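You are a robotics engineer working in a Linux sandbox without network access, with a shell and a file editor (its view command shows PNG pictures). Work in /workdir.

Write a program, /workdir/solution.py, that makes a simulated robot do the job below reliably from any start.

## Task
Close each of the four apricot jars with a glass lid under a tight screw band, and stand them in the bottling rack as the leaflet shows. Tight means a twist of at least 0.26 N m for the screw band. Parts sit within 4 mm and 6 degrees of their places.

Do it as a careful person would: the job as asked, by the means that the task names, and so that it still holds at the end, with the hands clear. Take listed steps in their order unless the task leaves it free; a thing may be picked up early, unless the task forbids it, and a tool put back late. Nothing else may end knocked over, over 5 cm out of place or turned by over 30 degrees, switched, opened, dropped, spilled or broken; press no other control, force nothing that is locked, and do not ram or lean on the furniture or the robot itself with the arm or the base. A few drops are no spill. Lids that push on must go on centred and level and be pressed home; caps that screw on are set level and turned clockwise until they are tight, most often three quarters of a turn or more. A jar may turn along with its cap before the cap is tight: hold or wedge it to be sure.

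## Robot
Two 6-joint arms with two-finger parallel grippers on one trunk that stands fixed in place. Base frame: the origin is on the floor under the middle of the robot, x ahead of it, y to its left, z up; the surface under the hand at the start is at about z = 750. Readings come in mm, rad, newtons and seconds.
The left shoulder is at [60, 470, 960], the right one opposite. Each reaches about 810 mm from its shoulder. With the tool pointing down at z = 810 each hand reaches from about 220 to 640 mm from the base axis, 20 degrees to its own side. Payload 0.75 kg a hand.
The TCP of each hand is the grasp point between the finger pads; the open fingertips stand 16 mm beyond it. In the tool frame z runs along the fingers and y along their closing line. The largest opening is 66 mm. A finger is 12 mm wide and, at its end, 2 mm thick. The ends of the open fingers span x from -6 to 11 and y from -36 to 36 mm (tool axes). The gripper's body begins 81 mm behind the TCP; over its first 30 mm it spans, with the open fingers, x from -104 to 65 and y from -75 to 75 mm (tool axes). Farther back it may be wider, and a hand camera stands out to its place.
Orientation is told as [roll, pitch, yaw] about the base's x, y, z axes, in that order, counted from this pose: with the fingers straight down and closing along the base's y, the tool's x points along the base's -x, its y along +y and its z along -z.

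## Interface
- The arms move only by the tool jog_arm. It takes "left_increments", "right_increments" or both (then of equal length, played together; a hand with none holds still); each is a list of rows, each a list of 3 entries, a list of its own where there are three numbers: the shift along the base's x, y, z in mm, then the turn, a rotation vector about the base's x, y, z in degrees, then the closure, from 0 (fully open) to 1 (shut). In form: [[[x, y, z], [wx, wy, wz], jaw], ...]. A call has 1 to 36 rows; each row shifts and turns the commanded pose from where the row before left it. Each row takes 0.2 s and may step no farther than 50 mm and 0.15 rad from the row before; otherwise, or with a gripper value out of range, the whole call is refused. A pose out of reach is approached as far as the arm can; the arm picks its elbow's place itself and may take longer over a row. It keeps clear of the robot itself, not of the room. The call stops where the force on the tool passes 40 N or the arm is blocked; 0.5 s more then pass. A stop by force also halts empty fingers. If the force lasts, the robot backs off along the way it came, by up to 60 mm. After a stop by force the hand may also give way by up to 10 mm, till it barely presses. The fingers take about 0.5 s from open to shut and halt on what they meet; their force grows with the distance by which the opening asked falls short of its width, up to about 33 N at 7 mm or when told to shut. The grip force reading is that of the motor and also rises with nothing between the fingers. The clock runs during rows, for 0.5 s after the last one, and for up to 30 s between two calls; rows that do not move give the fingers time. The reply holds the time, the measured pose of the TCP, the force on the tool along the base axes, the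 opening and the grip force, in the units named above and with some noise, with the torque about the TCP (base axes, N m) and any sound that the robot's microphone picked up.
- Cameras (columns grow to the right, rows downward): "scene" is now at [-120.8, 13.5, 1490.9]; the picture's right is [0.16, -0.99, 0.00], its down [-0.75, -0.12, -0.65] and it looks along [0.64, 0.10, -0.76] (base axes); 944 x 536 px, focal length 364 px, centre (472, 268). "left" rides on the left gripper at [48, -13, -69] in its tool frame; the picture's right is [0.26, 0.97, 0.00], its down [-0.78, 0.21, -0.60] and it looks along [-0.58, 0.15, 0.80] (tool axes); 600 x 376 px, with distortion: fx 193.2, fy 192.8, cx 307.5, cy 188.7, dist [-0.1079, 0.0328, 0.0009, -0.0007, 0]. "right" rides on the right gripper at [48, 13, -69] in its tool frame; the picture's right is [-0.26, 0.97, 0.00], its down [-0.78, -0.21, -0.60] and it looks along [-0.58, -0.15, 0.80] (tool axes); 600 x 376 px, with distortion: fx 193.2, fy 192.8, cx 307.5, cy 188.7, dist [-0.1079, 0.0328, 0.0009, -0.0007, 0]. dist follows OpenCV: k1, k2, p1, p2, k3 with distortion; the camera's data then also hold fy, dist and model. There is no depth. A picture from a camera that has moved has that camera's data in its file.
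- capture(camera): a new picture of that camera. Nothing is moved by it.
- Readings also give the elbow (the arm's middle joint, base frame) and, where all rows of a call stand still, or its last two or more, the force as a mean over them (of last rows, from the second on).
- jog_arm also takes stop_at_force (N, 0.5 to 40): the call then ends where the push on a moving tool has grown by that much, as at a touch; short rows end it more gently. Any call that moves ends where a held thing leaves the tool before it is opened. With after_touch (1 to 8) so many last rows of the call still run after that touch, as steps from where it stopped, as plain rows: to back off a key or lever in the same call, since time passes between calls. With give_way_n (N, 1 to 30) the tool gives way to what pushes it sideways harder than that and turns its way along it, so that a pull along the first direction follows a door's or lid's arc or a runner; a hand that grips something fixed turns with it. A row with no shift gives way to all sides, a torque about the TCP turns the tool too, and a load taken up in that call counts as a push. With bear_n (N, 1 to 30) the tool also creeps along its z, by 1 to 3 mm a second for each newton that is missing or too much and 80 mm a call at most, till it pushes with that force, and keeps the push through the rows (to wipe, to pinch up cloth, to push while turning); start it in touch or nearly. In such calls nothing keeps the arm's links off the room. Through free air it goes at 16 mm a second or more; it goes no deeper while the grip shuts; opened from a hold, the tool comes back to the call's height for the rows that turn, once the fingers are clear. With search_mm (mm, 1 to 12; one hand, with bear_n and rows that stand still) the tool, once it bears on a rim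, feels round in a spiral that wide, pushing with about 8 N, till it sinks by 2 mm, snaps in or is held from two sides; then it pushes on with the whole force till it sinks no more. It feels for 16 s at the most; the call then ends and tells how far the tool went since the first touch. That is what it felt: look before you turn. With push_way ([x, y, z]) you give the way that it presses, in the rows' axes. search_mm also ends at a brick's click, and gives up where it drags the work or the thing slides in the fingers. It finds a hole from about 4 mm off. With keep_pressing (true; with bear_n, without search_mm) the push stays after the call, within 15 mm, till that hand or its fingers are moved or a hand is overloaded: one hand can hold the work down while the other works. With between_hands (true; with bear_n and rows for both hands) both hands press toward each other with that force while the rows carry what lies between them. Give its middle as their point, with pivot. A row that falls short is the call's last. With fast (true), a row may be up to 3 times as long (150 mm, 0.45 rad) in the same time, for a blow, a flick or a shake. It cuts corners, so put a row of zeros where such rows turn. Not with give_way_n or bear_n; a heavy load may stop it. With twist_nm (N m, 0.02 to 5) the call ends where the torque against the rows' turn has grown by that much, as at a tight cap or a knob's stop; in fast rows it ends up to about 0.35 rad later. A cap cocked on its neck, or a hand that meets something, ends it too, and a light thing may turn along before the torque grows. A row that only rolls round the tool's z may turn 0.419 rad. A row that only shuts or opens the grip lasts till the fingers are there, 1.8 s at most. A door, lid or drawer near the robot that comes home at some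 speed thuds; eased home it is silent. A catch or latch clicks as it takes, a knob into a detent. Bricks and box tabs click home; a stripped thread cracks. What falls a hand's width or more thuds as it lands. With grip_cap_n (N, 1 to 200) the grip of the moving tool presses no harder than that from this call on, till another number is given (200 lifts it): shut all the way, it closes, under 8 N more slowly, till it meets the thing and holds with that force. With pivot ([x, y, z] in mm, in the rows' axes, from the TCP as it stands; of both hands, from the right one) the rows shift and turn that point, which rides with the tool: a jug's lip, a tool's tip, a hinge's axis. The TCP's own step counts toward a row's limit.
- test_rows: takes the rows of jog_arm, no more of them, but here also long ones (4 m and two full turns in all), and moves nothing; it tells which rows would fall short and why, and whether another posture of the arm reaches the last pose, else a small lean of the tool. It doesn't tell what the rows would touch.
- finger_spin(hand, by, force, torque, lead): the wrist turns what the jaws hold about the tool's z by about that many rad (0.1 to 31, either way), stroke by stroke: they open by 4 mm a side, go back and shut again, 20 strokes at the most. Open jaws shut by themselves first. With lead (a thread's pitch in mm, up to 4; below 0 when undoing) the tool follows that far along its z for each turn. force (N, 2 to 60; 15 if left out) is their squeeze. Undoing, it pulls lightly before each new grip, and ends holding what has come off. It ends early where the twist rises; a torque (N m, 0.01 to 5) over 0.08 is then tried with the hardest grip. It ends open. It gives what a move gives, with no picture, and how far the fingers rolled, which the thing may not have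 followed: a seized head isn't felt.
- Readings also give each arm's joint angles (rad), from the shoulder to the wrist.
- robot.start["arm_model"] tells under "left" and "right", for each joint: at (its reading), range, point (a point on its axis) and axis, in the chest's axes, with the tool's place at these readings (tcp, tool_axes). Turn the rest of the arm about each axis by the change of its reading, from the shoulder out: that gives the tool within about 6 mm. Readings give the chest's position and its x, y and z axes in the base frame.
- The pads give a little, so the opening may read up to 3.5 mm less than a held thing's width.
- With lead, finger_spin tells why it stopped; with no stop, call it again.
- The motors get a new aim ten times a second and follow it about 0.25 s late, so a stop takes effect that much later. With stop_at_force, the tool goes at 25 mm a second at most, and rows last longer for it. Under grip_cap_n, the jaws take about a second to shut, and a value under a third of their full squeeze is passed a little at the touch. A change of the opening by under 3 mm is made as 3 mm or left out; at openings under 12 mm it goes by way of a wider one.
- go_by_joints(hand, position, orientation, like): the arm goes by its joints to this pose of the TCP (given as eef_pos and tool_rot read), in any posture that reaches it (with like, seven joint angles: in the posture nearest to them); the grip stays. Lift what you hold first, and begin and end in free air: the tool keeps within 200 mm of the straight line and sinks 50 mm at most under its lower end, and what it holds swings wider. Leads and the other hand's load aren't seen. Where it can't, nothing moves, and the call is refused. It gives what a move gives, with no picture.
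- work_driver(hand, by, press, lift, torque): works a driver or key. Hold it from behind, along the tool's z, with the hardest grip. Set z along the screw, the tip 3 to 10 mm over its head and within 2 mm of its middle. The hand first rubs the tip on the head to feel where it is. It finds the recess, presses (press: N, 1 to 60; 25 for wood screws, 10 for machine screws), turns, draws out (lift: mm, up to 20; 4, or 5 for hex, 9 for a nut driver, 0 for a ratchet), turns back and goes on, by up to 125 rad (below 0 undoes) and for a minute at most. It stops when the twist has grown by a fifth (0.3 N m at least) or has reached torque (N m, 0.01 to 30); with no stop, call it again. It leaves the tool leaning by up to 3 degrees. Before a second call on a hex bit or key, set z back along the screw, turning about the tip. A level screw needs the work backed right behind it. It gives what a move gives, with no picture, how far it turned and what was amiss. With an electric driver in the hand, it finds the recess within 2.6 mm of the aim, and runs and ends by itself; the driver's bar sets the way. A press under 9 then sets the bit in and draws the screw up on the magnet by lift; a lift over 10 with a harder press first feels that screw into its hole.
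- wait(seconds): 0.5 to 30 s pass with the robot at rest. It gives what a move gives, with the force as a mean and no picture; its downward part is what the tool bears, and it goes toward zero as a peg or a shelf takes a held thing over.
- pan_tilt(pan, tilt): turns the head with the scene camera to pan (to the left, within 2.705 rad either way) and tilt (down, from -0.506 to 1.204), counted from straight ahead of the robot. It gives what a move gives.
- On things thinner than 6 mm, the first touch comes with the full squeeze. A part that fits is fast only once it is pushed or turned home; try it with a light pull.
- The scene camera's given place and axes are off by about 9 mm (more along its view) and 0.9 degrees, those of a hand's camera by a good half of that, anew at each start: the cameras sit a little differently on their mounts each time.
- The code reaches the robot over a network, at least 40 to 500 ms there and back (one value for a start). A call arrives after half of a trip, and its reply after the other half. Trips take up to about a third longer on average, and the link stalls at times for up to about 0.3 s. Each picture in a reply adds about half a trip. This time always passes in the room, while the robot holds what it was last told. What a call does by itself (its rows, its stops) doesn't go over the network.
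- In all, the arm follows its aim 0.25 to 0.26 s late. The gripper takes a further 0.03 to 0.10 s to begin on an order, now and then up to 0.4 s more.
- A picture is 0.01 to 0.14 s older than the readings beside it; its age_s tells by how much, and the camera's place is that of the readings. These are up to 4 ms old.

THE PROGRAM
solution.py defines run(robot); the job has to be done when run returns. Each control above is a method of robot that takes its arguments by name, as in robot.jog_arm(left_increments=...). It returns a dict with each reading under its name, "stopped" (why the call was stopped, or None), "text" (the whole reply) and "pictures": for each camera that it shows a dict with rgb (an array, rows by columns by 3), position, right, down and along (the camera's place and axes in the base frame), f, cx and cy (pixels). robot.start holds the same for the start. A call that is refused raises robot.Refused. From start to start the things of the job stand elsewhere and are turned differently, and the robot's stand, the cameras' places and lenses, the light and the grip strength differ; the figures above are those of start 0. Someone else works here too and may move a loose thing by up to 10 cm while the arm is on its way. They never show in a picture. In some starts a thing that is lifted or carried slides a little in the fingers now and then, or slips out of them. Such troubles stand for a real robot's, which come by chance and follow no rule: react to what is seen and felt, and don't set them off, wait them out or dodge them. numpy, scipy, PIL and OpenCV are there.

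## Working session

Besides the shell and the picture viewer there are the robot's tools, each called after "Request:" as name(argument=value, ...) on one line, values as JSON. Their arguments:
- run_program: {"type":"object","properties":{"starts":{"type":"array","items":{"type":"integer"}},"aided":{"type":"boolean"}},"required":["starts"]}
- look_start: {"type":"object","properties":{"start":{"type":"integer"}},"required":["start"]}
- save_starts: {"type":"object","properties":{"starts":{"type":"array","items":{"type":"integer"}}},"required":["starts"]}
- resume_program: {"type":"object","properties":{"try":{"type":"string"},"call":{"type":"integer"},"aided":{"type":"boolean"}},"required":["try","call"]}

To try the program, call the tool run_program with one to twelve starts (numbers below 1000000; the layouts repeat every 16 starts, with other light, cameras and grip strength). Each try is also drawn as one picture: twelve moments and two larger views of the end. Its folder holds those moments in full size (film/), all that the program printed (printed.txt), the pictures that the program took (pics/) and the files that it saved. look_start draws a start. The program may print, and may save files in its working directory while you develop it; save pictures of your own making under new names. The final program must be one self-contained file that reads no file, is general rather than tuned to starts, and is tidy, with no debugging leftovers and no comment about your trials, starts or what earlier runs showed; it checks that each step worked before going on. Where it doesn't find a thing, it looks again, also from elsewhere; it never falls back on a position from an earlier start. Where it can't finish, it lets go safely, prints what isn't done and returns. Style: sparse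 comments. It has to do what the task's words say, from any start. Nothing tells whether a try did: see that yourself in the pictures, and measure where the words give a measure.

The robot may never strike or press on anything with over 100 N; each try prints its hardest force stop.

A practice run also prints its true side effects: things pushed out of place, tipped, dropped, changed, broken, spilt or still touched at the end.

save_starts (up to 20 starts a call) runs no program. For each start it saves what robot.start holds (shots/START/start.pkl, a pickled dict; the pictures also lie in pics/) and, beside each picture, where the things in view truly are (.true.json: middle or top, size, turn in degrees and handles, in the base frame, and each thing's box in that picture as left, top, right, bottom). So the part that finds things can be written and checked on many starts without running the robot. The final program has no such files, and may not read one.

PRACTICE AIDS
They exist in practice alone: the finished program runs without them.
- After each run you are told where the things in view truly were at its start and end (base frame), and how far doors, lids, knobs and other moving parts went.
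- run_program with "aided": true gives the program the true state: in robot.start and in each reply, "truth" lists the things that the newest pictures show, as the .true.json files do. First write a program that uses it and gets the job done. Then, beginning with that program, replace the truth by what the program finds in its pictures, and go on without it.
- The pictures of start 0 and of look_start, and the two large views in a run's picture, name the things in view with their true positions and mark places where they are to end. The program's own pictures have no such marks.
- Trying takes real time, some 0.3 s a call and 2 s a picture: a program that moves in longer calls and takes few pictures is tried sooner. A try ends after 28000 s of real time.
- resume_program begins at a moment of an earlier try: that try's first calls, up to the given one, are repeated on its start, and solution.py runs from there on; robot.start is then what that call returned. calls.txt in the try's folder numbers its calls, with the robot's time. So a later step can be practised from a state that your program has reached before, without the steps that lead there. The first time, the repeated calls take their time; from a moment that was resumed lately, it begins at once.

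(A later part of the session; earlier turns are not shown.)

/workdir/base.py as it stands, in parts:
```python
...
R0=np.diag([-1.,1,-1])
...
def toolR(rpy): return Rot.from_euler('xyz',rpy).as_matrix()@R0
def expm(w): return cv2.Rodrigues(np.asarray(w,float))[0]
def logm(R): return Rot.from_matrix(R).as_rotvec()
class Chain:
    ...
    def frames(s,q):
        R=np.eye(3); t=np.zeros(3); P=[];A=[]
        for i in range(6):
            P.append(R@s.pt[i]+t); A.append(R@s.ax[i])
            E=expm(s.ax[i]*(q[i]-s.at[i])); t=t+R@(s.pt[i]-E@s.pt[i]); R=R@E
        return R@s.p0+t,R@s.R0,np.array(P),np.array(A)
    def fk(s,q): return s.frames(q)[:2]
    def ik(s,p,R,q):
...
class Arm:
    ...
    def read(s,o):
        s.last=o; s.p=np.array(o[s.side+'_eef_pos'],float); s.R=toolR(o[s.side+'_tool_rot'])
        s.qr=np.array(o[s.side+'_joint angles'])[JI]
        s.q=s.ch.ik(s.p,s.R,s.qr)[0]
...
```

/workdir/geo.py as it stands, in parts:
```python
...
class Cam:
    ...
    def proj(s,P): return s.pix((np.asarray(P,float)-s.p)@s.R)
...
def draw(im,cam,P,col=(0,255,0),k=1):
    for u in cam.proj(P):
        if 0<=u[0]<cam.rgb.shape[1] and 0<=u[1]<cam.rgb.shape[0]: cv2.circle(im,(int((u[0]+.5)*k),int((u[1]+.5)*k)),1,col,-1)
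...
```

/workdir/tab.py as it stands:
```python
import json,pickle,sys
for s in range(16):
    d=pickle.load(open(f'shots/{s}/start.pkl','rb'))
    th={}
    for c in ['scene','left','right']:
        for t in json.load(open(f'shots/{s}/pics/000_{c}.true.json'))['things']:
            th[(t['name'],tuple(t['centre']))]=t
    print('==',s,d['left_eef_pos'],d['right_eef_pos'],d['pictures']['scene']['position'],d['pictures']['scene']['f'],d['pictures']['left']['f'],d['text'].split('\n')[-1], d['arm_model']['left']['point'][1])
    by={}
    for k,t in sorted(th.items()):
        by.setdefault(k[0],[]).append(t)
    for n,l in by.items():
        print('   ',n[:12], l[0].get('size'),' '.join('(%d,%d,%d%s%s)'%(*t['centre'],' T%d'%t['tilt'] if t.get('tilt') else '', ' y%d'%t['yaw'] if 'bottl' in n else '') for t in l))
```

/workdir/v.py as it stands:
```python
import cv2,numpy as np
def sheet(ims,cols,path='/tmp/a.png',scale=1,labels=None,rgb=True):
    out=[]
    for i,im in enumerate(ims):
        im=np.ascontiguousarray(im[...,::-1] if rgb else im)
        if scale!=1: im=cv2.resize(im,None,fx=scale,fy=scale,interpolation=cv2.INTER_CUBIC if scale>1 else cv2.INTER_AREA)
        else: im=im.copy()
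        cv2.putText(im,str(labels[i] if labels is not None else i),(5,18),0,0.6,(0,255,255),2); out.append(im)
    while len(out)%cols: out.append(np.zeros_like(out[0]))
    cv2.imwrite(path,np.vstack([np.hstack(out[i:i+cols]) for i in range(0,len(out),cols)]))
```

View /tmp/a.png

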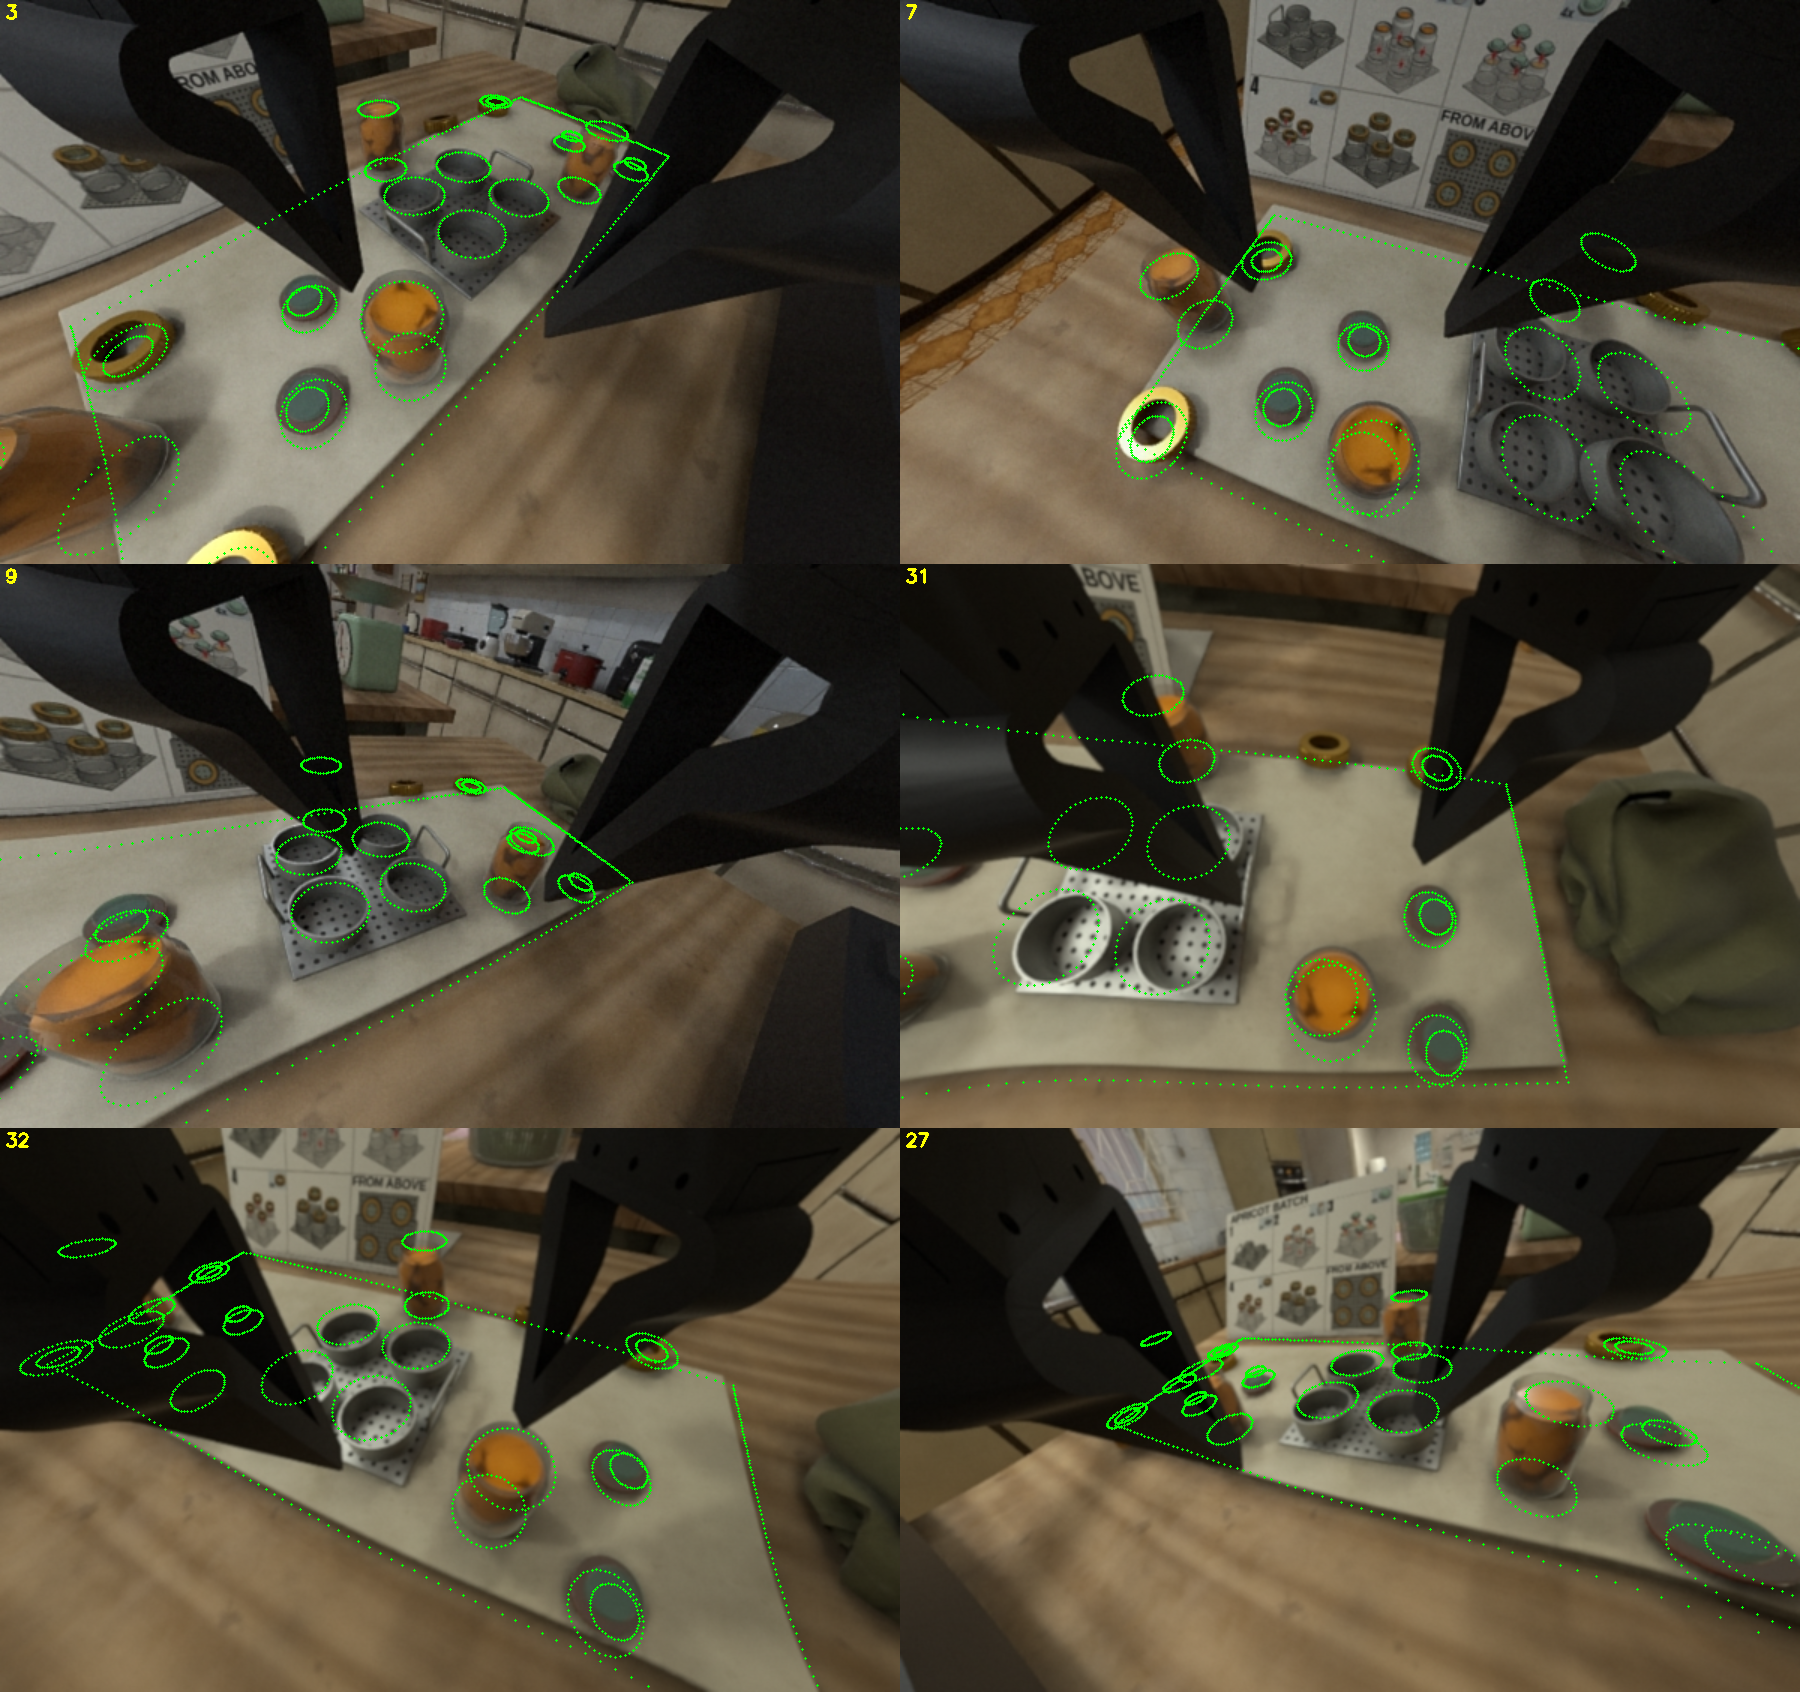

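```bash
cd /workdir; cat > pnp.py <<'E'
import pickle,sys
from geo import *
from v import sheet
def circT(c,r,n=32):
    a=np.linspace(0,2*np.pi,n,endpoint=False)
    return np.array(c)+r*np.stack([np.cos(a),np.sin(a),0*a],1),np.stack([-np.sin(a),np.cos(a),0*a],1)
def lineT(a,b,n): 
    return np.linspace(a,b,n),np.tile((b-a)/np.linalg.norm(b-a),(n,1))
G=dict(band_o=28,band_i=17,knob=15,cup=34,cupz=12,px=40,py=40)
def curves(truth,G=G):
    out=[]
    for t in truth:
        c=np.array(t['centre'])
        if t['name']=='screw band' and not t['tilt']: out+=[circT(c+[0,0,9],G['band_o']),circT(c+[0,0,9],G['band_i'],20)]
        if t['name']=='glass jar lid' and not t['tilt']: out+=[circT(c+[0,0,9],G['knob'],20)]
        if t['name']=='bottling rack': out+=[circT(c+[a*G['px'],b*G['py'],G['cupz']],G['cup']) for a in(-1,1) for b in (-1,1)]
        if t['name']=='bottling board':
            K=c+np.array([[-150,-370,6],[-150,370,6],[150,370,6],[150,-370,6]])
            out+=[lineT(K[i-1],K[i],[40,100][i%2]) for i in range(4)]
    return np.vstack([o[0] for o in out]),np.vstack([o[1] for o in out])
def feat(rgb,s=1.0):
    l=np.log(cv2.GaussianBlur(rgb.astype(np.float32),(0,0),s)+8)
    return np.dstack([l.mean(2),2.5*(l[...,0]-l[...,2]),3*(l[...,0]-l[...,1])])
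def moved(c,x):
    import copy; d=copy.copy(c); d.p=c.p+x[:3]; d.R=expm(x[3:]/200)@c.R; return d
def search(c,F,free,P,T,rng):
    u=c.proj(P); t=c.proj(P+T*0.2)-u; t/=np.linalg.norm(t,axis=1)[:,None]+1e-9; n=t[:,::-1]*[1,-1]
    L=(P-c.p)@c.R
    s=np.arange(-rng-1,rng+1.01,0.5)
    g=(u[:,None]+s[None,:,None]*n[:,None]).astype(np.float32)
    prof=cv2.remap(F,g[...,0],g[...,1],1); ok=cv2.remap(free,g[...,0],g[...,1],0).min(1)>0
    ok&=(L[:,2]>20)&(np.hypot(L[:,0],L[:,1])<2.2*L[:,2])
    d=np.linalg.norm(prof[:,4:]-prof[:,:-4],axis=2); s=s[2:-2]
    k=(np.minimum(d,0.6+0.1*d)*np.exp(-0.5*(s/rng)**2)).argmax(1); ok&=(d[np.arange(len(k)),k]>0.08)&(k>0)&(k<len(s)-1)
    return u+s[k][:,None]*n,n,ok
def fit(c0,x,free,P,T,rngs=(10,8,6,5,4,3,3,2.5,2.5)):
    F=feat(c0.rgb); x=x.copy()
    for rng in rngs:
        v,n,ok=search(moved(c0,x),F,free,P,T,rng)
        f=lambda x:((moved(c0,x).proj(P[ok])-v[ok])*n[ok]).sum(1)
        for _ in range(3):
            r=f(x); J=np.stack([(f(x+e*.05)-r)/.05 for e in np.eye(6)],1); w=1/(1+(r/(rng/4))**2)
            H=(J.T*w)@J+1e-3*np.eye(6); x-=np.linalg.solve(H,(J.T*w)@r)
    return x,(np.abs(r)<1).mean(),(np.abs(r)<1).sum(),np.sqrt(np.diag(np.linalg.inv(H))),v[ok],n[ok],ok
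def freemask(ims):
    m=np.percentile(np.array([cv2.GaussianBlur(i,(0,0),1).max(2) for i in ims]),80,axis=0)
    return cv2.erode((m>62).astype(np.uint8),np.ones((9,9),np.uint8))
if __name__=='__main__':
    run=sys.argv[1]; D=pickle.load(open(run+'/cal.pkl','rb')); d=D['data']; P,T=curves(D['start']['truth'])
    rng=np.random.default_rng(0); ims=[]
    for side in ('left','right'):
        dd=[e for e in d if e['side']==side][:22]; free=freemask([e['pic']['rgb'] for e in dd])
        for e in dd:
            c=Cam(e['pic']); best=None
            for k in range(14):
                x0=np.r_[0,0,-8,0,0,0]+rng.normal(0,5,6)*(k>0)
                if k>8: x0=best[0]+rng.normal(0,2.5,6)
                r=fit(c,x0,free,P,T,*([(4,3,3,2.5,2.5)],)[0][:k>8])
                if best is None or r[2]>best[2]: best=r
            e['fit']=best; e['free']=free; x=best[0]
            print(side,x[:3].round(1),np.degrees(x[3:]/200).round(1),'%.2f %d'%best[1:3],best[3].max().round(1))
    pickle.dump(D,open(run+'/cal2.pkl','wb'))
E
python3 pnp.py runs/005_start0 > /tmp/o0 & python3 pnp.py runs/005_start9 > /tmp/o9; wait; paste /tmp/o0 /tmp/o9 | column -t -s$'\t'
```

```text
bash: column: command not found
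```

```bash
cd /workdir; paste /tmp/o0 /tmp/o9 | sed 's/  */ /g' | sed -n '1,14p;23,36p'; python3 -c "
import pickle;from v import *;from pnp import *
D=pickle.load(open('runs/005_start0/cal2.pkl','rb'));d=D['data']
M=curves(D['start']['truth'])[0]
idx=[3,7,31,32]
ims=[]
for i in idx:
    c=moved(Cam(d[i]['pic']),d[i]['fit'][0]); im=cv2.resize(c.rgb,None,fx=1.5,fy=1.5); draw(im,c,M,k=1.5); ims.append(im[::-1,::-1])
sheet(ims,2,labels=idx)
"
```

```text
left [-5.7 9.4 -3.5] [-1. 0.1 0.5] 0.79 297 0.7	left [ 7.9 -3.3 6. ] [-0.9 1. 0.8] 0.80 171 0.7
left [-0.4 5.2 -0.1] [-1. 1.3 0.8] 0.74 299 0.6	left [10.1 -2.9 5.1] [-0.8 1.1 0.6] 0.77 204 0.5
left [-2.8 5.8 -3.3] [-1. 0.9 0.8] 0.81 420 0.9	left [10.2 -6.9 7.7] [-0.6 1.6 1. ] 0.83 421 0.6
left [-0.3 10. -1.1] [-1.6 1.7 0.1] 0.84 366 0.4	left [7.1 0.3 4.4] [-2.3 4.2 -1. ] 0.78 260 0.5
left [-0.7 12.3 -2.6] [-1.6 1.6 -0.5] 0.83 342 0.6	left [13.4 0.5 20.3] [-0.8 6. -1.6] 0.79 281 0.7
left [-6.3 0.8 3.4] [-2.3 0.9 -0.3] 0.85 178 1.1	left [15.9 12.6 -0.6] [-4.7 3.3 -1.1] 0.90 216 0.8
left [-2.6 7.5 4.6] [-1.8 2.3 0.4] 0.85 311 0.8	left [ 8.3 -4.3 -2.5] [-1.8 3.2 -0.6] 0.83 331 0.6
left [-7.1 4.4 -0.6] [-1.8 1. -0.1] 0.82 263 0.6	left [11.4 2.3 -2.1] [-2.5 2.7 -1.8] 0.87 187 0.7
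left [-11.9 6.1 1.9] [-2.9 0.1 -0.8] 0.88 181 0.7	left [12.4 1.5 -3.3] [-2.4 2.1 -1. ] 0.85 169 0.6
left [-1.4 6.1 -1.3] [-1.2 1.7 -0.1] 0.85 274 0.9	left [12.4 1.1 12.5] [-1. 4.2 -1.2] 0.82 253 0.7
left [-0.1 7.5 -6.2] [-1.1 0.6 0.4] 0.78 259 0.4	left [ 9.6 -4.7 3.2] [-0.7 1.2 0.8] 0.88 222 0.4
left [-5.7 2. 3.5] [-1.4 1.1 -0.2] 0.88 168 1.0	left [ 3. -5. -12.6] [-1.8 0.9 -2.5] 0.79 138 0.7
left [1.7 9.9 5.6] [-2.8 2.7 -0.2] 0.88 121 1.1	left [ 5.2 -8.5 -8.3] [-1.9 0.2 -0.7] 0.84 114 0.8
left [-14.2 22.7 7. ] [-0.7 0.2 0.7] 0.85 165 1.0	left [ 5.6 8.8 15.8] [-0.5 1.7 0.3] 0.94 164 2.9
right [-18.6 -3.9 -11.1] [ 2.8 -3.4 -0.5] 0.70 169 0.8	right [-12.9 11.4 2.8] [-0.7 -0.6 -2.4] 0.72 180 0.8
right [-9. -2.3 9.9] [ 1.6 1.1 -2.3] 0.83 292 0.8	right [-13.2 -4.6 14.7] [ 2.7 1.3 -0.4] 0.82 304 0.5
right [-7.7 8.1 -7.1] [-1.2 -1.4 -2.8] 0.70 209 0.5	right [-30.1 -1.1 -31. ] [ 2. -7.2 -0. ] 0.71 229 0.7
right [-10.2 -1.8 5.5] [ 1.7 -0.2 -2.1] 0.83 287 0.9	right [-13.7 0.5 12. ] [ 2.5 -0. -0.5] 0.84 339 0.8
right [-1.4 -8.7 5.4] [ 2.2 -0.1 -1.8] 0.79 294 0.8	right [ 8.5 -2.7 10.1] [ 3.2 3.8 -0.2] 0.73 342 0.6
right [-4.8 -6.3 9.8] [ 2.1 0.4 -1.1] 0.85 188 0.8	right [-26.7 13.9 -0.5] [ 0.1 -2. 2.2] 0.77 147 0.9
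right [-7.3 -4.7 8.3] [ 1.7 0.2 -1.6] 0.83 246 0.6	right [-9.3 -3.4 14.2] [3.4 1.3 0.2] 0.86 235 0.7
right [-7.5 0.3 11.9] [ 1.5 1.2 -1.7] 0.83 238 1.2	right [-10.4 1.1 16.3] [3. 2.2 0.2] 0.81 228 1.0
right [-9.9 1.5 -5.6] [ 0.1 -1.7 -3. ] 0.74 244 0.7	right [-18.2 5.4 0.1] [-0.9 -2.4 -2.3] 0.74 236 0.7
right [ -2.2 -10.1 7.2] [ 2.2 -0.1 -1.2] 0.85 341 0.8	right [-2.1 -8.7 13.9] [4.1 1.3 1. ] 0.82 318 1.2
right [-7.3 -2. 9.7] [ 1.6 0.8 -1.9] 0.84 338 0.8	right [-8.4 -4.3 9.6] [3.5 1.9 0.4] 0.73 343 0.7
right [ 2.8 -11.9 15.3] [ 1.6 2. -1.4] 0.78 194 0.9	right [-7.9 -2.6 3.1] [3.1 0.9 0.9] 0.77 220 0.9
right [-7.9 -7. 6. ] [ 1.9 -0.4 -1.5] 0.88 195 0.8	right [-9.6 -4.2 12.4] [3.4 0.4 0.4] 0.93 225 0.8
right [-2.4 -5.4 -1.7] [ 4.4 -0.5 -1.9] 0.83 257 0.7	right [27.8 14.3 13.9] [-1.4 8.1 0.6] 0.74 195 0.8
```

View /tmp/a.png

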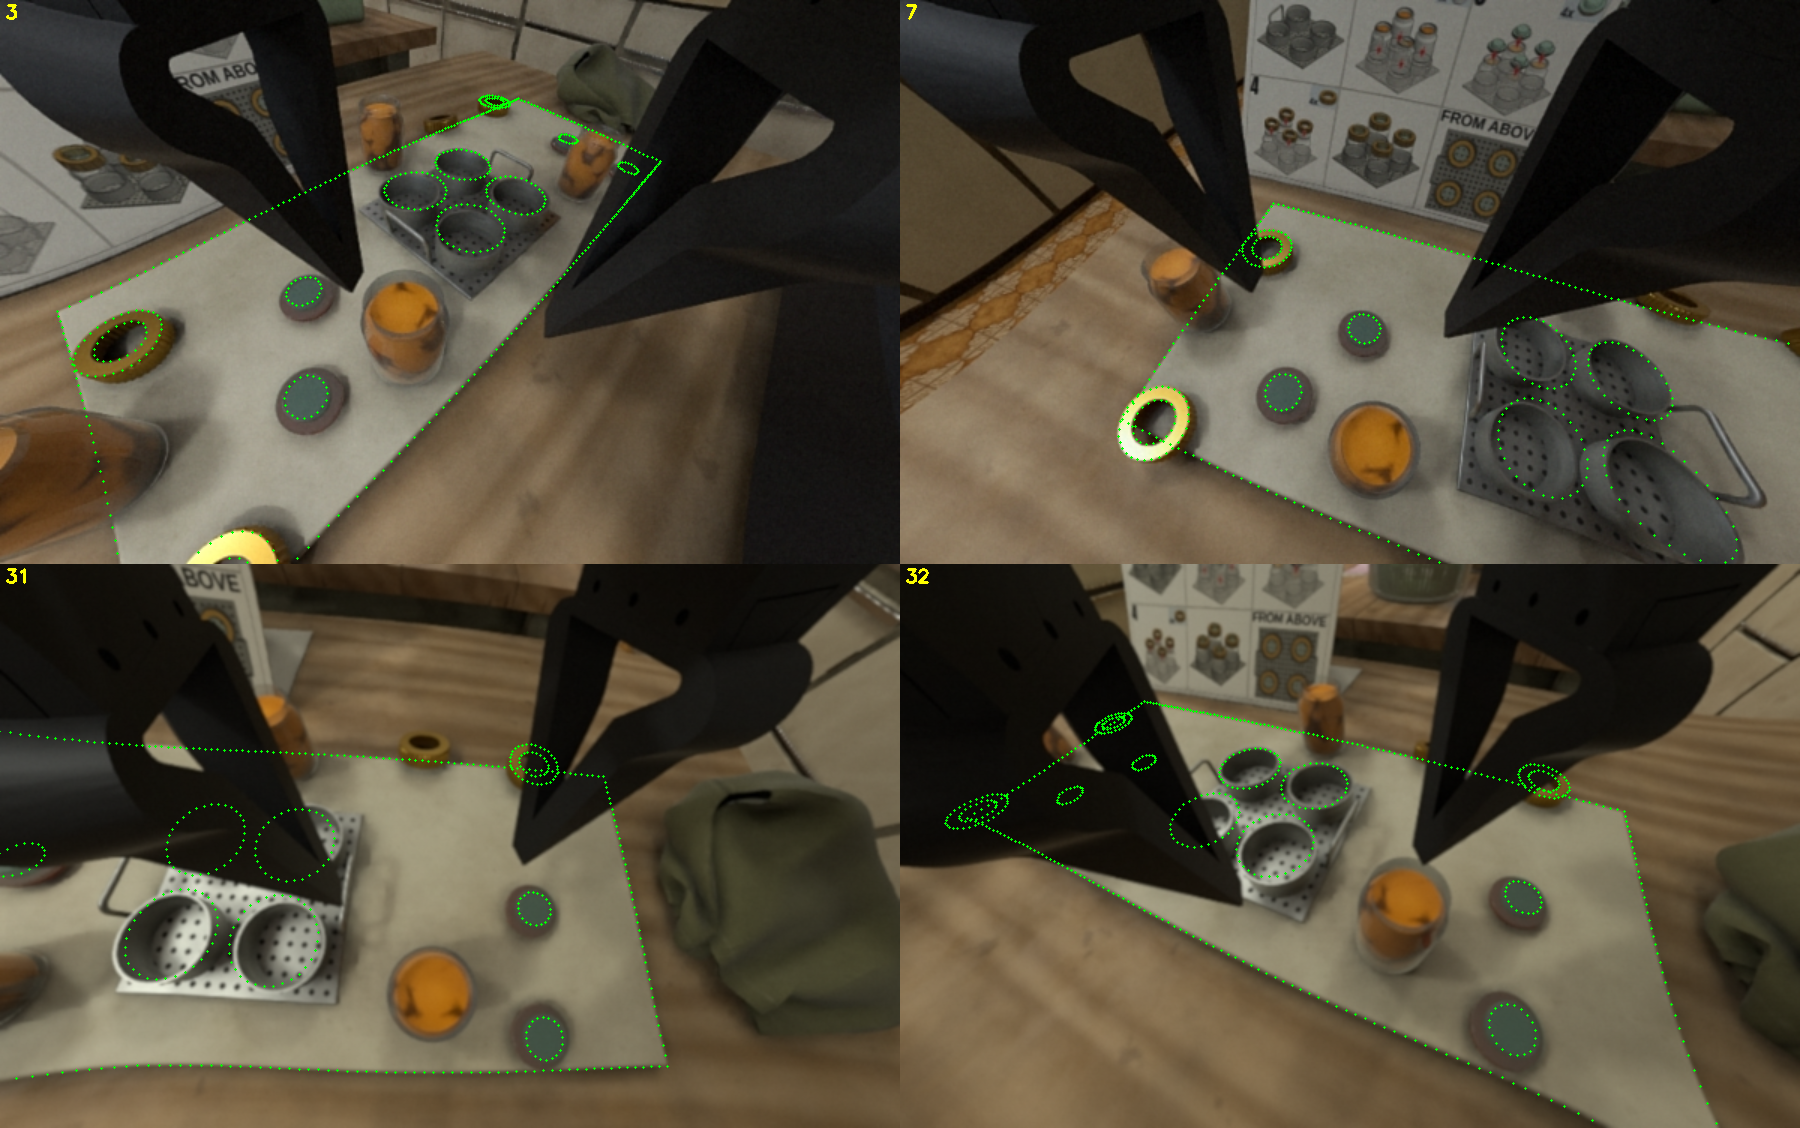

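```bash
cd /workdir; cat > ortho.py <<'E'
import pickle;from v import *;from pnp import *
D=pickle.load(open('runs/005_start0/cal2.pkl','rb'));d=D['data']
ims=[];zs=[765,767,793,797]
for z in zs:
    s=np.arange(-110,110,0.25); X,Y=np.meshgrid(505-s,-60-s,indexing='ij'); P=np.dstack([X,Y,0*X+z]); acc=0;W=1e-9
    for i,e in enumerate(d):
        if 'fit' not in e or e['fit'][1]<0.8 or e['fit'][2]<230: continue
        c=moved(Cam(e['pic']),e['fit'][0]); u=c.proj(P).astype(np.float32); L=P-c.p
        w=cv2.remap(e['free'],u[...,0],u[...,1],0)*(np.abs(L[...,2])/np.linalg.norm(L,axis=2)**2*200)**4*((L@c.R)[...,2]>30)
        acc=acc+cv2.remap(c.rgb,u[...,0],u[...,1],2)*w[...,None];W=W+w
    im=np.clip(acc/W[...,None]*1.6,0,255).astype(np.uint8)
    for k in range(-100,101,20):
        p=int((k+110)*4); cv2.line(im,(p,0),(p,12),(255,0,0)); cv2.line(im,(0,p),(12,p),(255,0,0))
    cv2.line(im,(440,0),(440,880),(255,0,0));cv2.line(im,(0,440),(880,440),(255,0,0))
    ims.append(im)
sheet(ims[::3],2,labels=zs[::3])
E
python3 ortho.py
```

```text
(no output)
```

View /tmp/a.png

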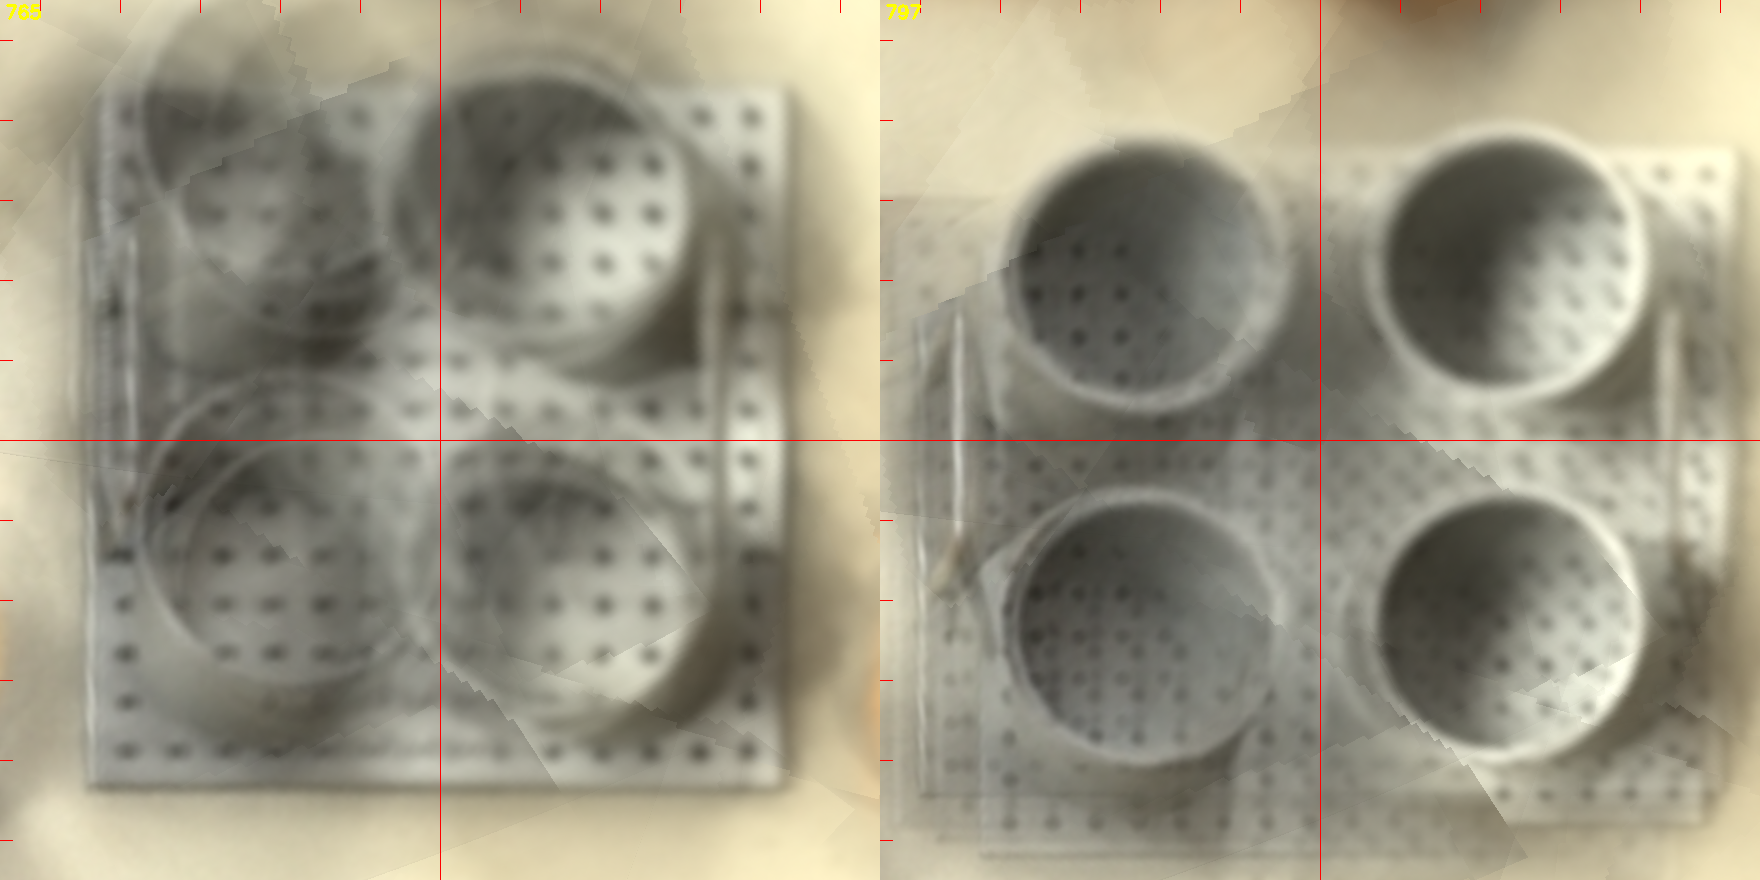

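```bash
cd /workdir; sed -i "s/G=dict(.*/G=dict(band_o=28,band_i=17,knob=15,cup=31.5,cupz=13,px=45,py=45)/" pnp.py
python3 - <<'E'
s=open('/workdir/pnp.py').read()
s=s.replace("""for b in (-1,1)]
""","""for b in (-1,1)]+[lineT(c+np.array([a,b,-18.]),c+np.array([-b,a,-18.]),16) for a in(-88,88) for b in (-88,88)]
""").replace("range(14)","range(22)").replace("k>8","k>15").replace("np.r_[0,0,-8,0,0,0]","np.r_[0,0,3,0,0,0]")
open('/workdir/pnp.py','w').write(s)
E
python3 pnp.py runs/005_start0 > /tmp/o0 & python3 pnp.py runs/005_start9 > /tmp/o9; wait
cat > kin.py <<'E'
import pickle,sys
from pnp import *
from scipy.optimize import least_squares
np.set_printoptions(suppress=True,linewidth=200)
def grav(ch,q):
    p,R,P,A=ch.frames(q)
    M=[(1,(P[1]+P[2])/2,0.8),(2,(P[2]+P[4])/2,1.0),(4,(P[4]+p)/2-R[:,2]*20,0.9)]
    return np.array([sum(m*9.81*np.cross(c-P[j],[0,0,-1.])@A[j]/1000 for k,c,m in M if k>=j or (j==3 and k==4)) for j in range(6)])
def campose(ch,e,x,use):
    q=e['q']; p0,R0_=ch.fk(q); c=Cam(e['pic'])
    lp=(c.p-p0)@R0_; lR=R0_.T@c.R
    dq=x[0:6]/200+use[0]*x[12:18]/200*grav(ch,q)+use[1]*x[18:24]/200*np.sign(q-e['qb'])+use[2]*x[24:30]/200*(q-ch.at)
    p,R=ch.fk(q+dq)
    p=p+R@(lp+x[6:9]); R=R@expm(x[9:12]/200)@lR
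    E=expm(use[3]*x[33:36]/200)
    return ch.shoulder+E@(p-ch.shoulder)+use[3]*x[30:33],E@R
if __name__=='__main__':
  for run in ('runs/005_start0','runs/005_start9'):
    D=pickle.load(open(run+'/cal2.pkl','rb')); P,T=curves(D['start']['truth'])
    for side in ('left','right'):
        ch=Chain(D['start']['arm_model'][side],np.array(D['start']['chest position']))
        dd=[e for e in D['data'] if e['side']==side and 'fit' in e]
        for e in dd: e['c']=moved(Cam(e['pic']),e['fit'][0])
        for use in [(0,0,0,0),(1,0,0,0),(1,1,0,0),(1,0,1,0),(1,0,0,1),(1,1,1,1)]:
            def res(x):
                out=[]
                for e in dd:
                    p,R=campose(ch,e,x,use); out.append(np.r_[p-e['c'].p,200*logm(R@e['c'].R.T)])
                return np.r_[np.ravel(out),x*0.03]
            r=least_squares(res,np.zeros(36),loss='cauchy',f_scale=2); R=np.abs(r.fun[:-36].reshape(-1,6))
            print(run[-6:],side,use,'med',np.median(R,0).round(1))
            if use in((1,0,0,0),(1,1,1,1)): print('      ',' | '.join(' '.join('%.1f'%v for v in r.x[i:i+6]) for i in range(0,36 if use[1] else 18,6)))
E
python3 kin.py
```

```text
start0 left (0, 0, 0, 0) med [0.9 0.8 1.3 0.5 0.9 0.3]
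start0 left (1, 0, 0, 0) med [0.9 0.7 1.2 0.4 1.1 0.4]
       -2.2 -4.8 7.6 6.8 1.1 -6.1 | 6.8 3.5 2.0 1.6 0.5 -2.6 | -0.0 0.5 -2.0 -28.1 3.8 0.0
start0 left (1, 1, 0, 0) med [0.8 0.6 1.1 0.6 0.9 0.3]
start0 left (1, 0, 1, 0) med [0.8 0.4 0.9 0.4 0.8 0.2]
start0 left (1, 0, 0, 1) med [0.9 0.5 0.9 0.4 0.8 0.3]
start0 left (1, 1, 1, 1) med [0.9 0.4 0.7 0.5 0.6 0.2]
       -1.1 -1.6 3.1 6.4 -3.2 -6.4 | 6.8 3.3 3.0 1.5 1.1 -3.1 | -0.0 -0.2 -0.2 -8.1 -0.8 -0.0 | 0.1 0.1 0.1 0.2 0.1 0.0 | -1.0 1.4 -0.8 9.3 -1.8 0.2 | 0.0 0.8 6.6 1.4 2.3 1.1
start0 right (0, 0, 0, 0) med [1.1 1.1 2.  0.5 0.9 0.4]
start0 right (1, 0, 0, 0) med [1.2 1.3 0.9 0.4 0.9 0.4]
       -2.2 -8.2 10.3 7.5 0.6 -10.9 | 7.0 2.2 -2.0 0.9 -0.3 12.3 | -0.0 0.6 -2.6 1.7 4.3 0.0
start0 right (1, 1, 0, 0) med [1.  1.2 1.  0.5 0.9 0.3]
start0 right (1, 0, 1, 0) med [1.3 0.9 1.4 0.4 0.8 0.4]
start0 right (1, 0, 0, 1) med [1.  0.9 1.3 0.6 0.9 0.4]
start0 right (1, 1, 1, 1) med [0.9 0.7 1.1 0.4 0.9 0.4]
       -1.1 -12.2 3.5 6.8 3.2 -0.8 | 7.2 0.0 1.2 1.2 -0.3 1.7 | -0.0 2.0 -2.1 3.7 19.6 -0.0 | -0.1 0.4 0.2 0.2 -0.5 0.4 | -0.3 -5.9 5.8 -1.4 10.3 -0.8 | -4.9 -3.2 5.5 0.6 0.9 -1.2
start9 left (0, 0, 0, 0) med [0.8 0.9 1.  1.  0.7 0.4]
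start9 left (1, 0, 0, 0) med [0.7 0.9 0.9 0.7 0.9 0.3]
       -5.6 -2.5 -2.7 14.0 4.8 -8.3 | -12.3 -2.6 6.5 1.0 0.1 4.0 | -0.0 0.1 0.5 -14.0 1.3 0.0
start9 left (1, 1, 0, 0) med [0.6 0.9 0.8 0.6 0.9 0.5]
start9 left (1, 0, 1, 0) med [0.6 0.8 0.9 0.6 0.6 0.4]
start9 left (1, 0, 0, 1) med [0.4 0.8 0.9 0.6 0.6 0.4]
start9 left (1, 1, 1, 1) med [0.5 0.7 0.8 0.5 0.5 0.2]
       -2.4 -3.1 -6.3 13.2 4.3 -9.4 | -12.1 -3.1 5.8 0.5 0.8 2.3 | 0.0 0.8 0.7 -1.9 -0.4 -0.0 | 0.2 0.1 0.2 0.1 0.3 0.0 | -1.4 -4.8 0.5 4.0 -0.2 -0.7 | -1.6 3.8 1.4 -1.6 -0.8 2.3
start9 right (0, 0, 0, 0) med [1.2 1.1 2.7 0.9 1.1 0.4]
start9 right (1, 0, 0, 0) med [1.  0.9 1.9 0.7 1.  0.4]
       -4.2 -9.8 14.0 12.1 -2.4 -7.5 | 8.3 6.6 -9.3 -0.9 1.7 -0.6 | 0.0 0.8 -3.2 -6.2 3.3 0.0
start9 right (1, 1, 0, 0) med [1.2 0.7 1.  0.5 0.9 0.3]
start9 right (1, 0, 1, 0) med [1.4 0.7 1.6 0.9 0.9 0.4]
start9 right (1, 0, 0, 1) med [1.2 0.8 1.5 0.6 1.  0.3]
start9 right (1, 1, 1, 1) med [1.  0.7 1.4 0.4 0.7 0.3]
       -1.6 3.6 11.1 10.3 -4.6 -4.8 | 8.5 6.2 -7.8 -0.5 1.3 -2.2 | -0.0 -0.9 -2.3 -9.2 17.7 -0.0 | 0.0 0.1 -0.0 0.0 -0.3 0.0 | 0.2 8.5 1.9 -1.7 8.8 0.2 | -2.0 -2.2 11.6 0.1 3.5 -1.6
```

```bash
cd /workdir; cat > fr.py <<'E'
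from kin import *
for run in ('runs/005_start0','runs/005_start9'):
    D=pickle.load(open(run+'/cal2.pkl','rb'))
    for side in ('left','right'):
        ch=Chain(D['start']['arm_model'][side],np.array(D['start']['chest position']))
        dd=[e for e in D['data'] if e['side']==side and 'qb' in e]
        def res(x):
            out=[]
            for e in dd:
                p,R=ch.fk(e['qc']); qc=ch.ik(p+x[:3],R@expm(x[3:6]/1000),e['qc'])[0]
                out.append((qc-e['q'])*1000-x[6:12]*np.tanh((e['q']-e['qb'])/0.03)+x[12:18]*grav(ch,e['q']))
            return np.r_[np.ravel(out),x*0.02]
        r=least_squares(res,np.zeros(18),loss='soft_l1',f_scale=2); R=r.fun[:-18].reshape(-1,6)
        print(side,'off',r.x[:6].round(1),'vertical would be',(logm(toolR(D['start'][side+'_tool_rot']).T@R0)*1000).round(1))
        print('   band',r.x[6:12].round(1),'sag',r.x[12:].round(1),'rms',R.std(0).round(1),'grav',grav(ch,dd[3]['q']).round(2))
E
python3 fr.py
```

```text
left off [0. 0. 0. 0. 0. 0.] vertical would be [11. -7. -2.]
   band [ 8.4 15.5  6.5 -7.4 -2.   0.8] sag [    0.      0.8    -1.  -2327.3    33.2     0. ] rms [ 5.2 10.9 11.5 30.1 10.1 43.7] grav [ 0.    8.22  3.98 -0.01 -0.    0.  ]
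right off [0. 0. 0. 0. 0. 0.] vertical would be [-5. -9.  2.]
   band [ 2.6 17.6  8.9 -1.9  4.5 -1.4] sag [    0.      1.3     0.9 -1626.2    -0.5     0. ] rms [ 5.8  8.8  9.6 15.  10.5 20.6] grav [ 0.    3.46  3.85 -0.    0.24  0.  ]
left off [0. 0. 0. 0. 0. 0.] vertical would be [  9.  -12.   -0.1]
   band [ 6.9 11.8  3.8 -6.  -2.3 -0.8] sag [    0.      0.7     0.9 -2331.6    20.3     0. ] rms [ 4.9 10.1  8.9 30.1 11.2 42.9] grav [ 0.    8.2   3.97 -0.02 -0.    0.  ]
right off [0. 0. 0. 0. 0. 0.] vertical would be [-9. -7.  1.]
   band [ 3.8 18.9 12.1 -2.5  8.4  2.6] sag [    0.      0.9     1.1 -1725.1     7.1     0. ] rms [ 4.7  9.9 11.9 23.  15.5 32.1] grav [ 0.    3.44  3.87 -0.01  0.24  0.  ]
```

Request:
save_starts(starts=[16,17,18,19,20,21,22,23,24,25,26,27,28,29,30,31,32,33,34,35])

```text
shots/16: start.pkl, pics/000_scene.true.json, pics/000_right.true.json, pics/000_left.true.json
shots/17: start.pkl, pics/000_scene.true.json, pics/000_right.true.json, pics/000_left.true.json
shots/18: start.pkl, pics/000_scene.true.json, pics/000_right.true.json, pics/000_left.true.json
shots/19: start.pkl, pics/000_scene.true.json, pics/000_right.true.json, pics/000_left.true.json
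shots/20: start.pkl, pics/000_scene.true.json, pics/000_right.true.json, pics/000_left.true.json
shots/21: start.pkl, pics/000_scene.true.json, pics/000_right.true.json, pics/000_left.true.json
shots/22: start.pkl, pics/000_scene.true.json, pics/000_right.true.json, pics/000_left.true.json
shots/23: start.pkl, pics/000_scene.true.json, pics/000_right.true.json, pics/000_left.true.json
shots/24: start.pkl, pics/000_scene.true.json, pics/000_right.true.json, pics/000_left.true.json
shots/25: start.pkl, pics/000_scene.true.json, pics/000_right.true.json, pics/000_left.true.json
shots/26: start.pkl, pics/000_scene.true.json, pics/000_right.true.json, pics/000_left.true.json
shots/27: start.pkl, pics/000_scene.true.json, pics/000_right.true.json, pics/000_left.true.json
shots/28: start.pkl, pics/000_scene.true.json, pics/000_right.true.json, pics/000_left.true.json
shots/29: start.pkl, pics/000_scene.true.json, pics/000_right.true.json, pics/000_left.true.json
shots/30: start.pkl, pics/000_scene.true.json, pics/000_right.true.json, pics/000_left.true.json
shots/31: start.pkl, pics/000_scene.true.json, pics/000_right.true.json, pics/000_left.true.json
shots/32: start.pkl, pics/000_scene.true.json, pics/000_right.true.json, pics/000_left.true.json
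shots/33: start.pkl, pics/000_scene.true.json, pics/000_right.true.json, pics/000_left.true.json
shots/34: start.pkl, pics/000_scene.true.json, pics/000_right.true.json, pics/000_left.true.json
shots/35: start.pkl, pics/000_scene.true.json, pics/000_right.true.json, pics/000_left.true.json
```

```bash
cd /workdir; cat > fr.py <<'E'
from kin import *
for run in ('runs/005_start0','runs/005_start9'):
    D=pickle.load(open(run+'/cal2.pkl','rb'))
    for side in ('left','right'):
        ch=Chain(D['start']['arm_model'][side],np.array(D['start']['chest position']))
        dd=[e for e in D['data'] if e['side']==side and 'qb' in e]
        for e in dd:
            p,R,P,A=ch.frames(e['qc']); e['Ji']=np.linalg.inv(np.vstack([np.cross(A,p-P).T,A.T])); e['Rc']=R; e['g']=grav(ch,e['q'])
        def res(x):
            out=[]
            for e in dd:
                qc=e['qc']+e['Ji']@np.r_[x[:3],e['Rc']@x[3:6]/1000]
                out.append((qc-e['q'])*1000-x[6:12]*np.tanh((e['q']-e['qb'])/0.03)+x[12:18]*e['g'])
            return np.r_[np.ravel(out),x*0.1]
        r=least_squares(res,np.zeros(18),loss='soft_l1',f_scale=2); R=r.fun[:-18].reshape(-1,6)
        print(side,'off',r.x[:6].round(1),'vertical would be',(logm(toolR(D['start'][side+'_tool_rot']).T@R0)*1000).round(1))
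        print('   band',r.x[6:12].round(1),'sag',r.x[12:].round(1),'rms',R.std(0).round(1))
E
python3 fr.py; sed -i 's/range(16)/map(int,sys.argv[1:])/' tab.py; python3 tab.py 16 20 32 | cut -c1-150
```

```text
left off [-0.4 -0.8  7.8 17.9 -7.8  0.1] vertical would be [11. -7. -2.]
   band [ 3.8 20.1  7.4  2.2  1.4  4.1] sag [ -0.    2.3   0.7 -23.6   9.2   0. ] rms [ 3.1  7.6 11.1  7.2  6.7  8.1]
right off [ -0.2   0.6   7.6  -8.  -17.5  -0.7] vertical would be [-5. -9.  2.]
   band [ 2.6 20.9  8.7  0.4  4.9  2.3] sag [-0.   3.2  1.2  2.4  3.7  0. ] rms [3.8 5.9 6.2 4.4 4.4 7.5]
left off [ -0.5  -0.4   9.   16.4 -13.6   0.8] vertical would be [  9.  -12.   -0.1]
   band [ 3.3 17.1  5.7  0.4  3.3  2.4] sag [ -0.    2.9   0.9 -14.4   6.1   0. ] rms [2.2 5.7 4.6 5.2 4.4 6. ]
right off [ -0.3   0.3   7.5 -16.5 -12.7   0.7] vertical would be [-9. -7.  1.]
   band [ 2.1 21.8  9.5 -0.2  3.8  3.9] sag [-0.   2.8  1.4 -4.3  9.8  0. ] rms [1.7 5.  4.  6.7 4.8 6.9]
== 16 [346.2, 74.1, 974.2] [352.4, -225.7, 1070.6] [-121.5   23.6 1497.3] 331.0 193.2 head pan, tilt: [0.269, 0.815] [60.0, 470.0, 0.0]
    apricot pres [58.0, 58.0, 84.0] (420,106,804) (434,-220,804) (492,302,804) (652,-60,804)
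    bottling boa [740.0, 300.0, 12.0] (520,-60,756 y-90)
    bottling rac [191.0, 176.0, 44.0] (505,-60,784 y-90)
    glass jar li [49.0, 49.0, 20.0] (398,-313,772) (441,184,772) (501,-313,772) (521,137,772)
    screw band [57.0, 57.0, 18.0] (381,272,771) (580,270,771) (664,-331,771) (682,-206,768 T19)
== 20 [262.3, 124.6, 1082.8] [260.2, -128.1, 1090.2] [-118.6   26.5 1503.3] 328.7 193.2 head pan, tilt: [0.291, 0.749] [60.0, 470.0, 0.0]
    apricot pres [58.0, 58.0, 84.0] (465,261,804) (490,508,792) (560,-334,789 T73) (702,-156,804)
    bottling rac [191.0, 176.0, 44.0] (555,90,784 y-90)
    glass jar li [49.0, 49.0, 20.0] (452,369,772) (615,505,760) (618,-113,772) (684,-251,772)
    screw band [57.0, 57.0, 18.0] (434,-148,771) (486,-266,771) (607,266,771) (630,420,771)
== 32 [349.6, 54.1, 974.0] [412.5, -251.0, 1005.2] [-123.5    2.  1490. ] 343.5 193.2 head pan, tilt: [0.024, 0.899] [60.0, 470.0, 0.0]
    apricot pres [58.0, 58.0, 84.0] (420,106,804) (434,-220,804) (492,302,804) (652,-60,804)
    bottling boa [740.0, 300.0, 12.0] (520,-60,756 y-90)
    bottling rac [191.0, 176.0, 44.0] (505,-60,784 y-90)
    glass jar li [49.0, 49.0, 20.0] (398,-313,772) (441,184,772) (501,-313,772) (521,137,772)
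    khaki shorts None (541,-574,783)
    screw band [57.0, 57.0, 18.0] (381,272,771) (580,270,771) (664,-331,771) (682,-206,768 T19)
```

```bash
cd /workdir; python3 -c "
import pickle;from v import *;from geo import *
ims=[];lab=[]
for s in (0,9,2,5,12,20):
    d=pickle.load(open(f'shots/{s}/start.pkl','rb'))
    for side in ('left','right'):
        c=Cam(d['pictures'][side]); im=(255*(c.rgb/255)**0.6).astype(np.uint8); p=np.array(d[side+'_eef_pos']);R=toolR(d[side+'_tool_rot'])
        for y in(-33,33):
            for x in (-3,3): 
                u=c.proj(p+R@[x,y,16]); cv2.circle(im,(int(u[0]),int(u[1])),2,(0,255,0),-1)
        ims.append(im[90:290,150:450][::-1,::-1]);lab.append(f'{s} {side}')
sheet(ims,4,scale=1.5,labels=lab)
"
```

```text
(no output)
```

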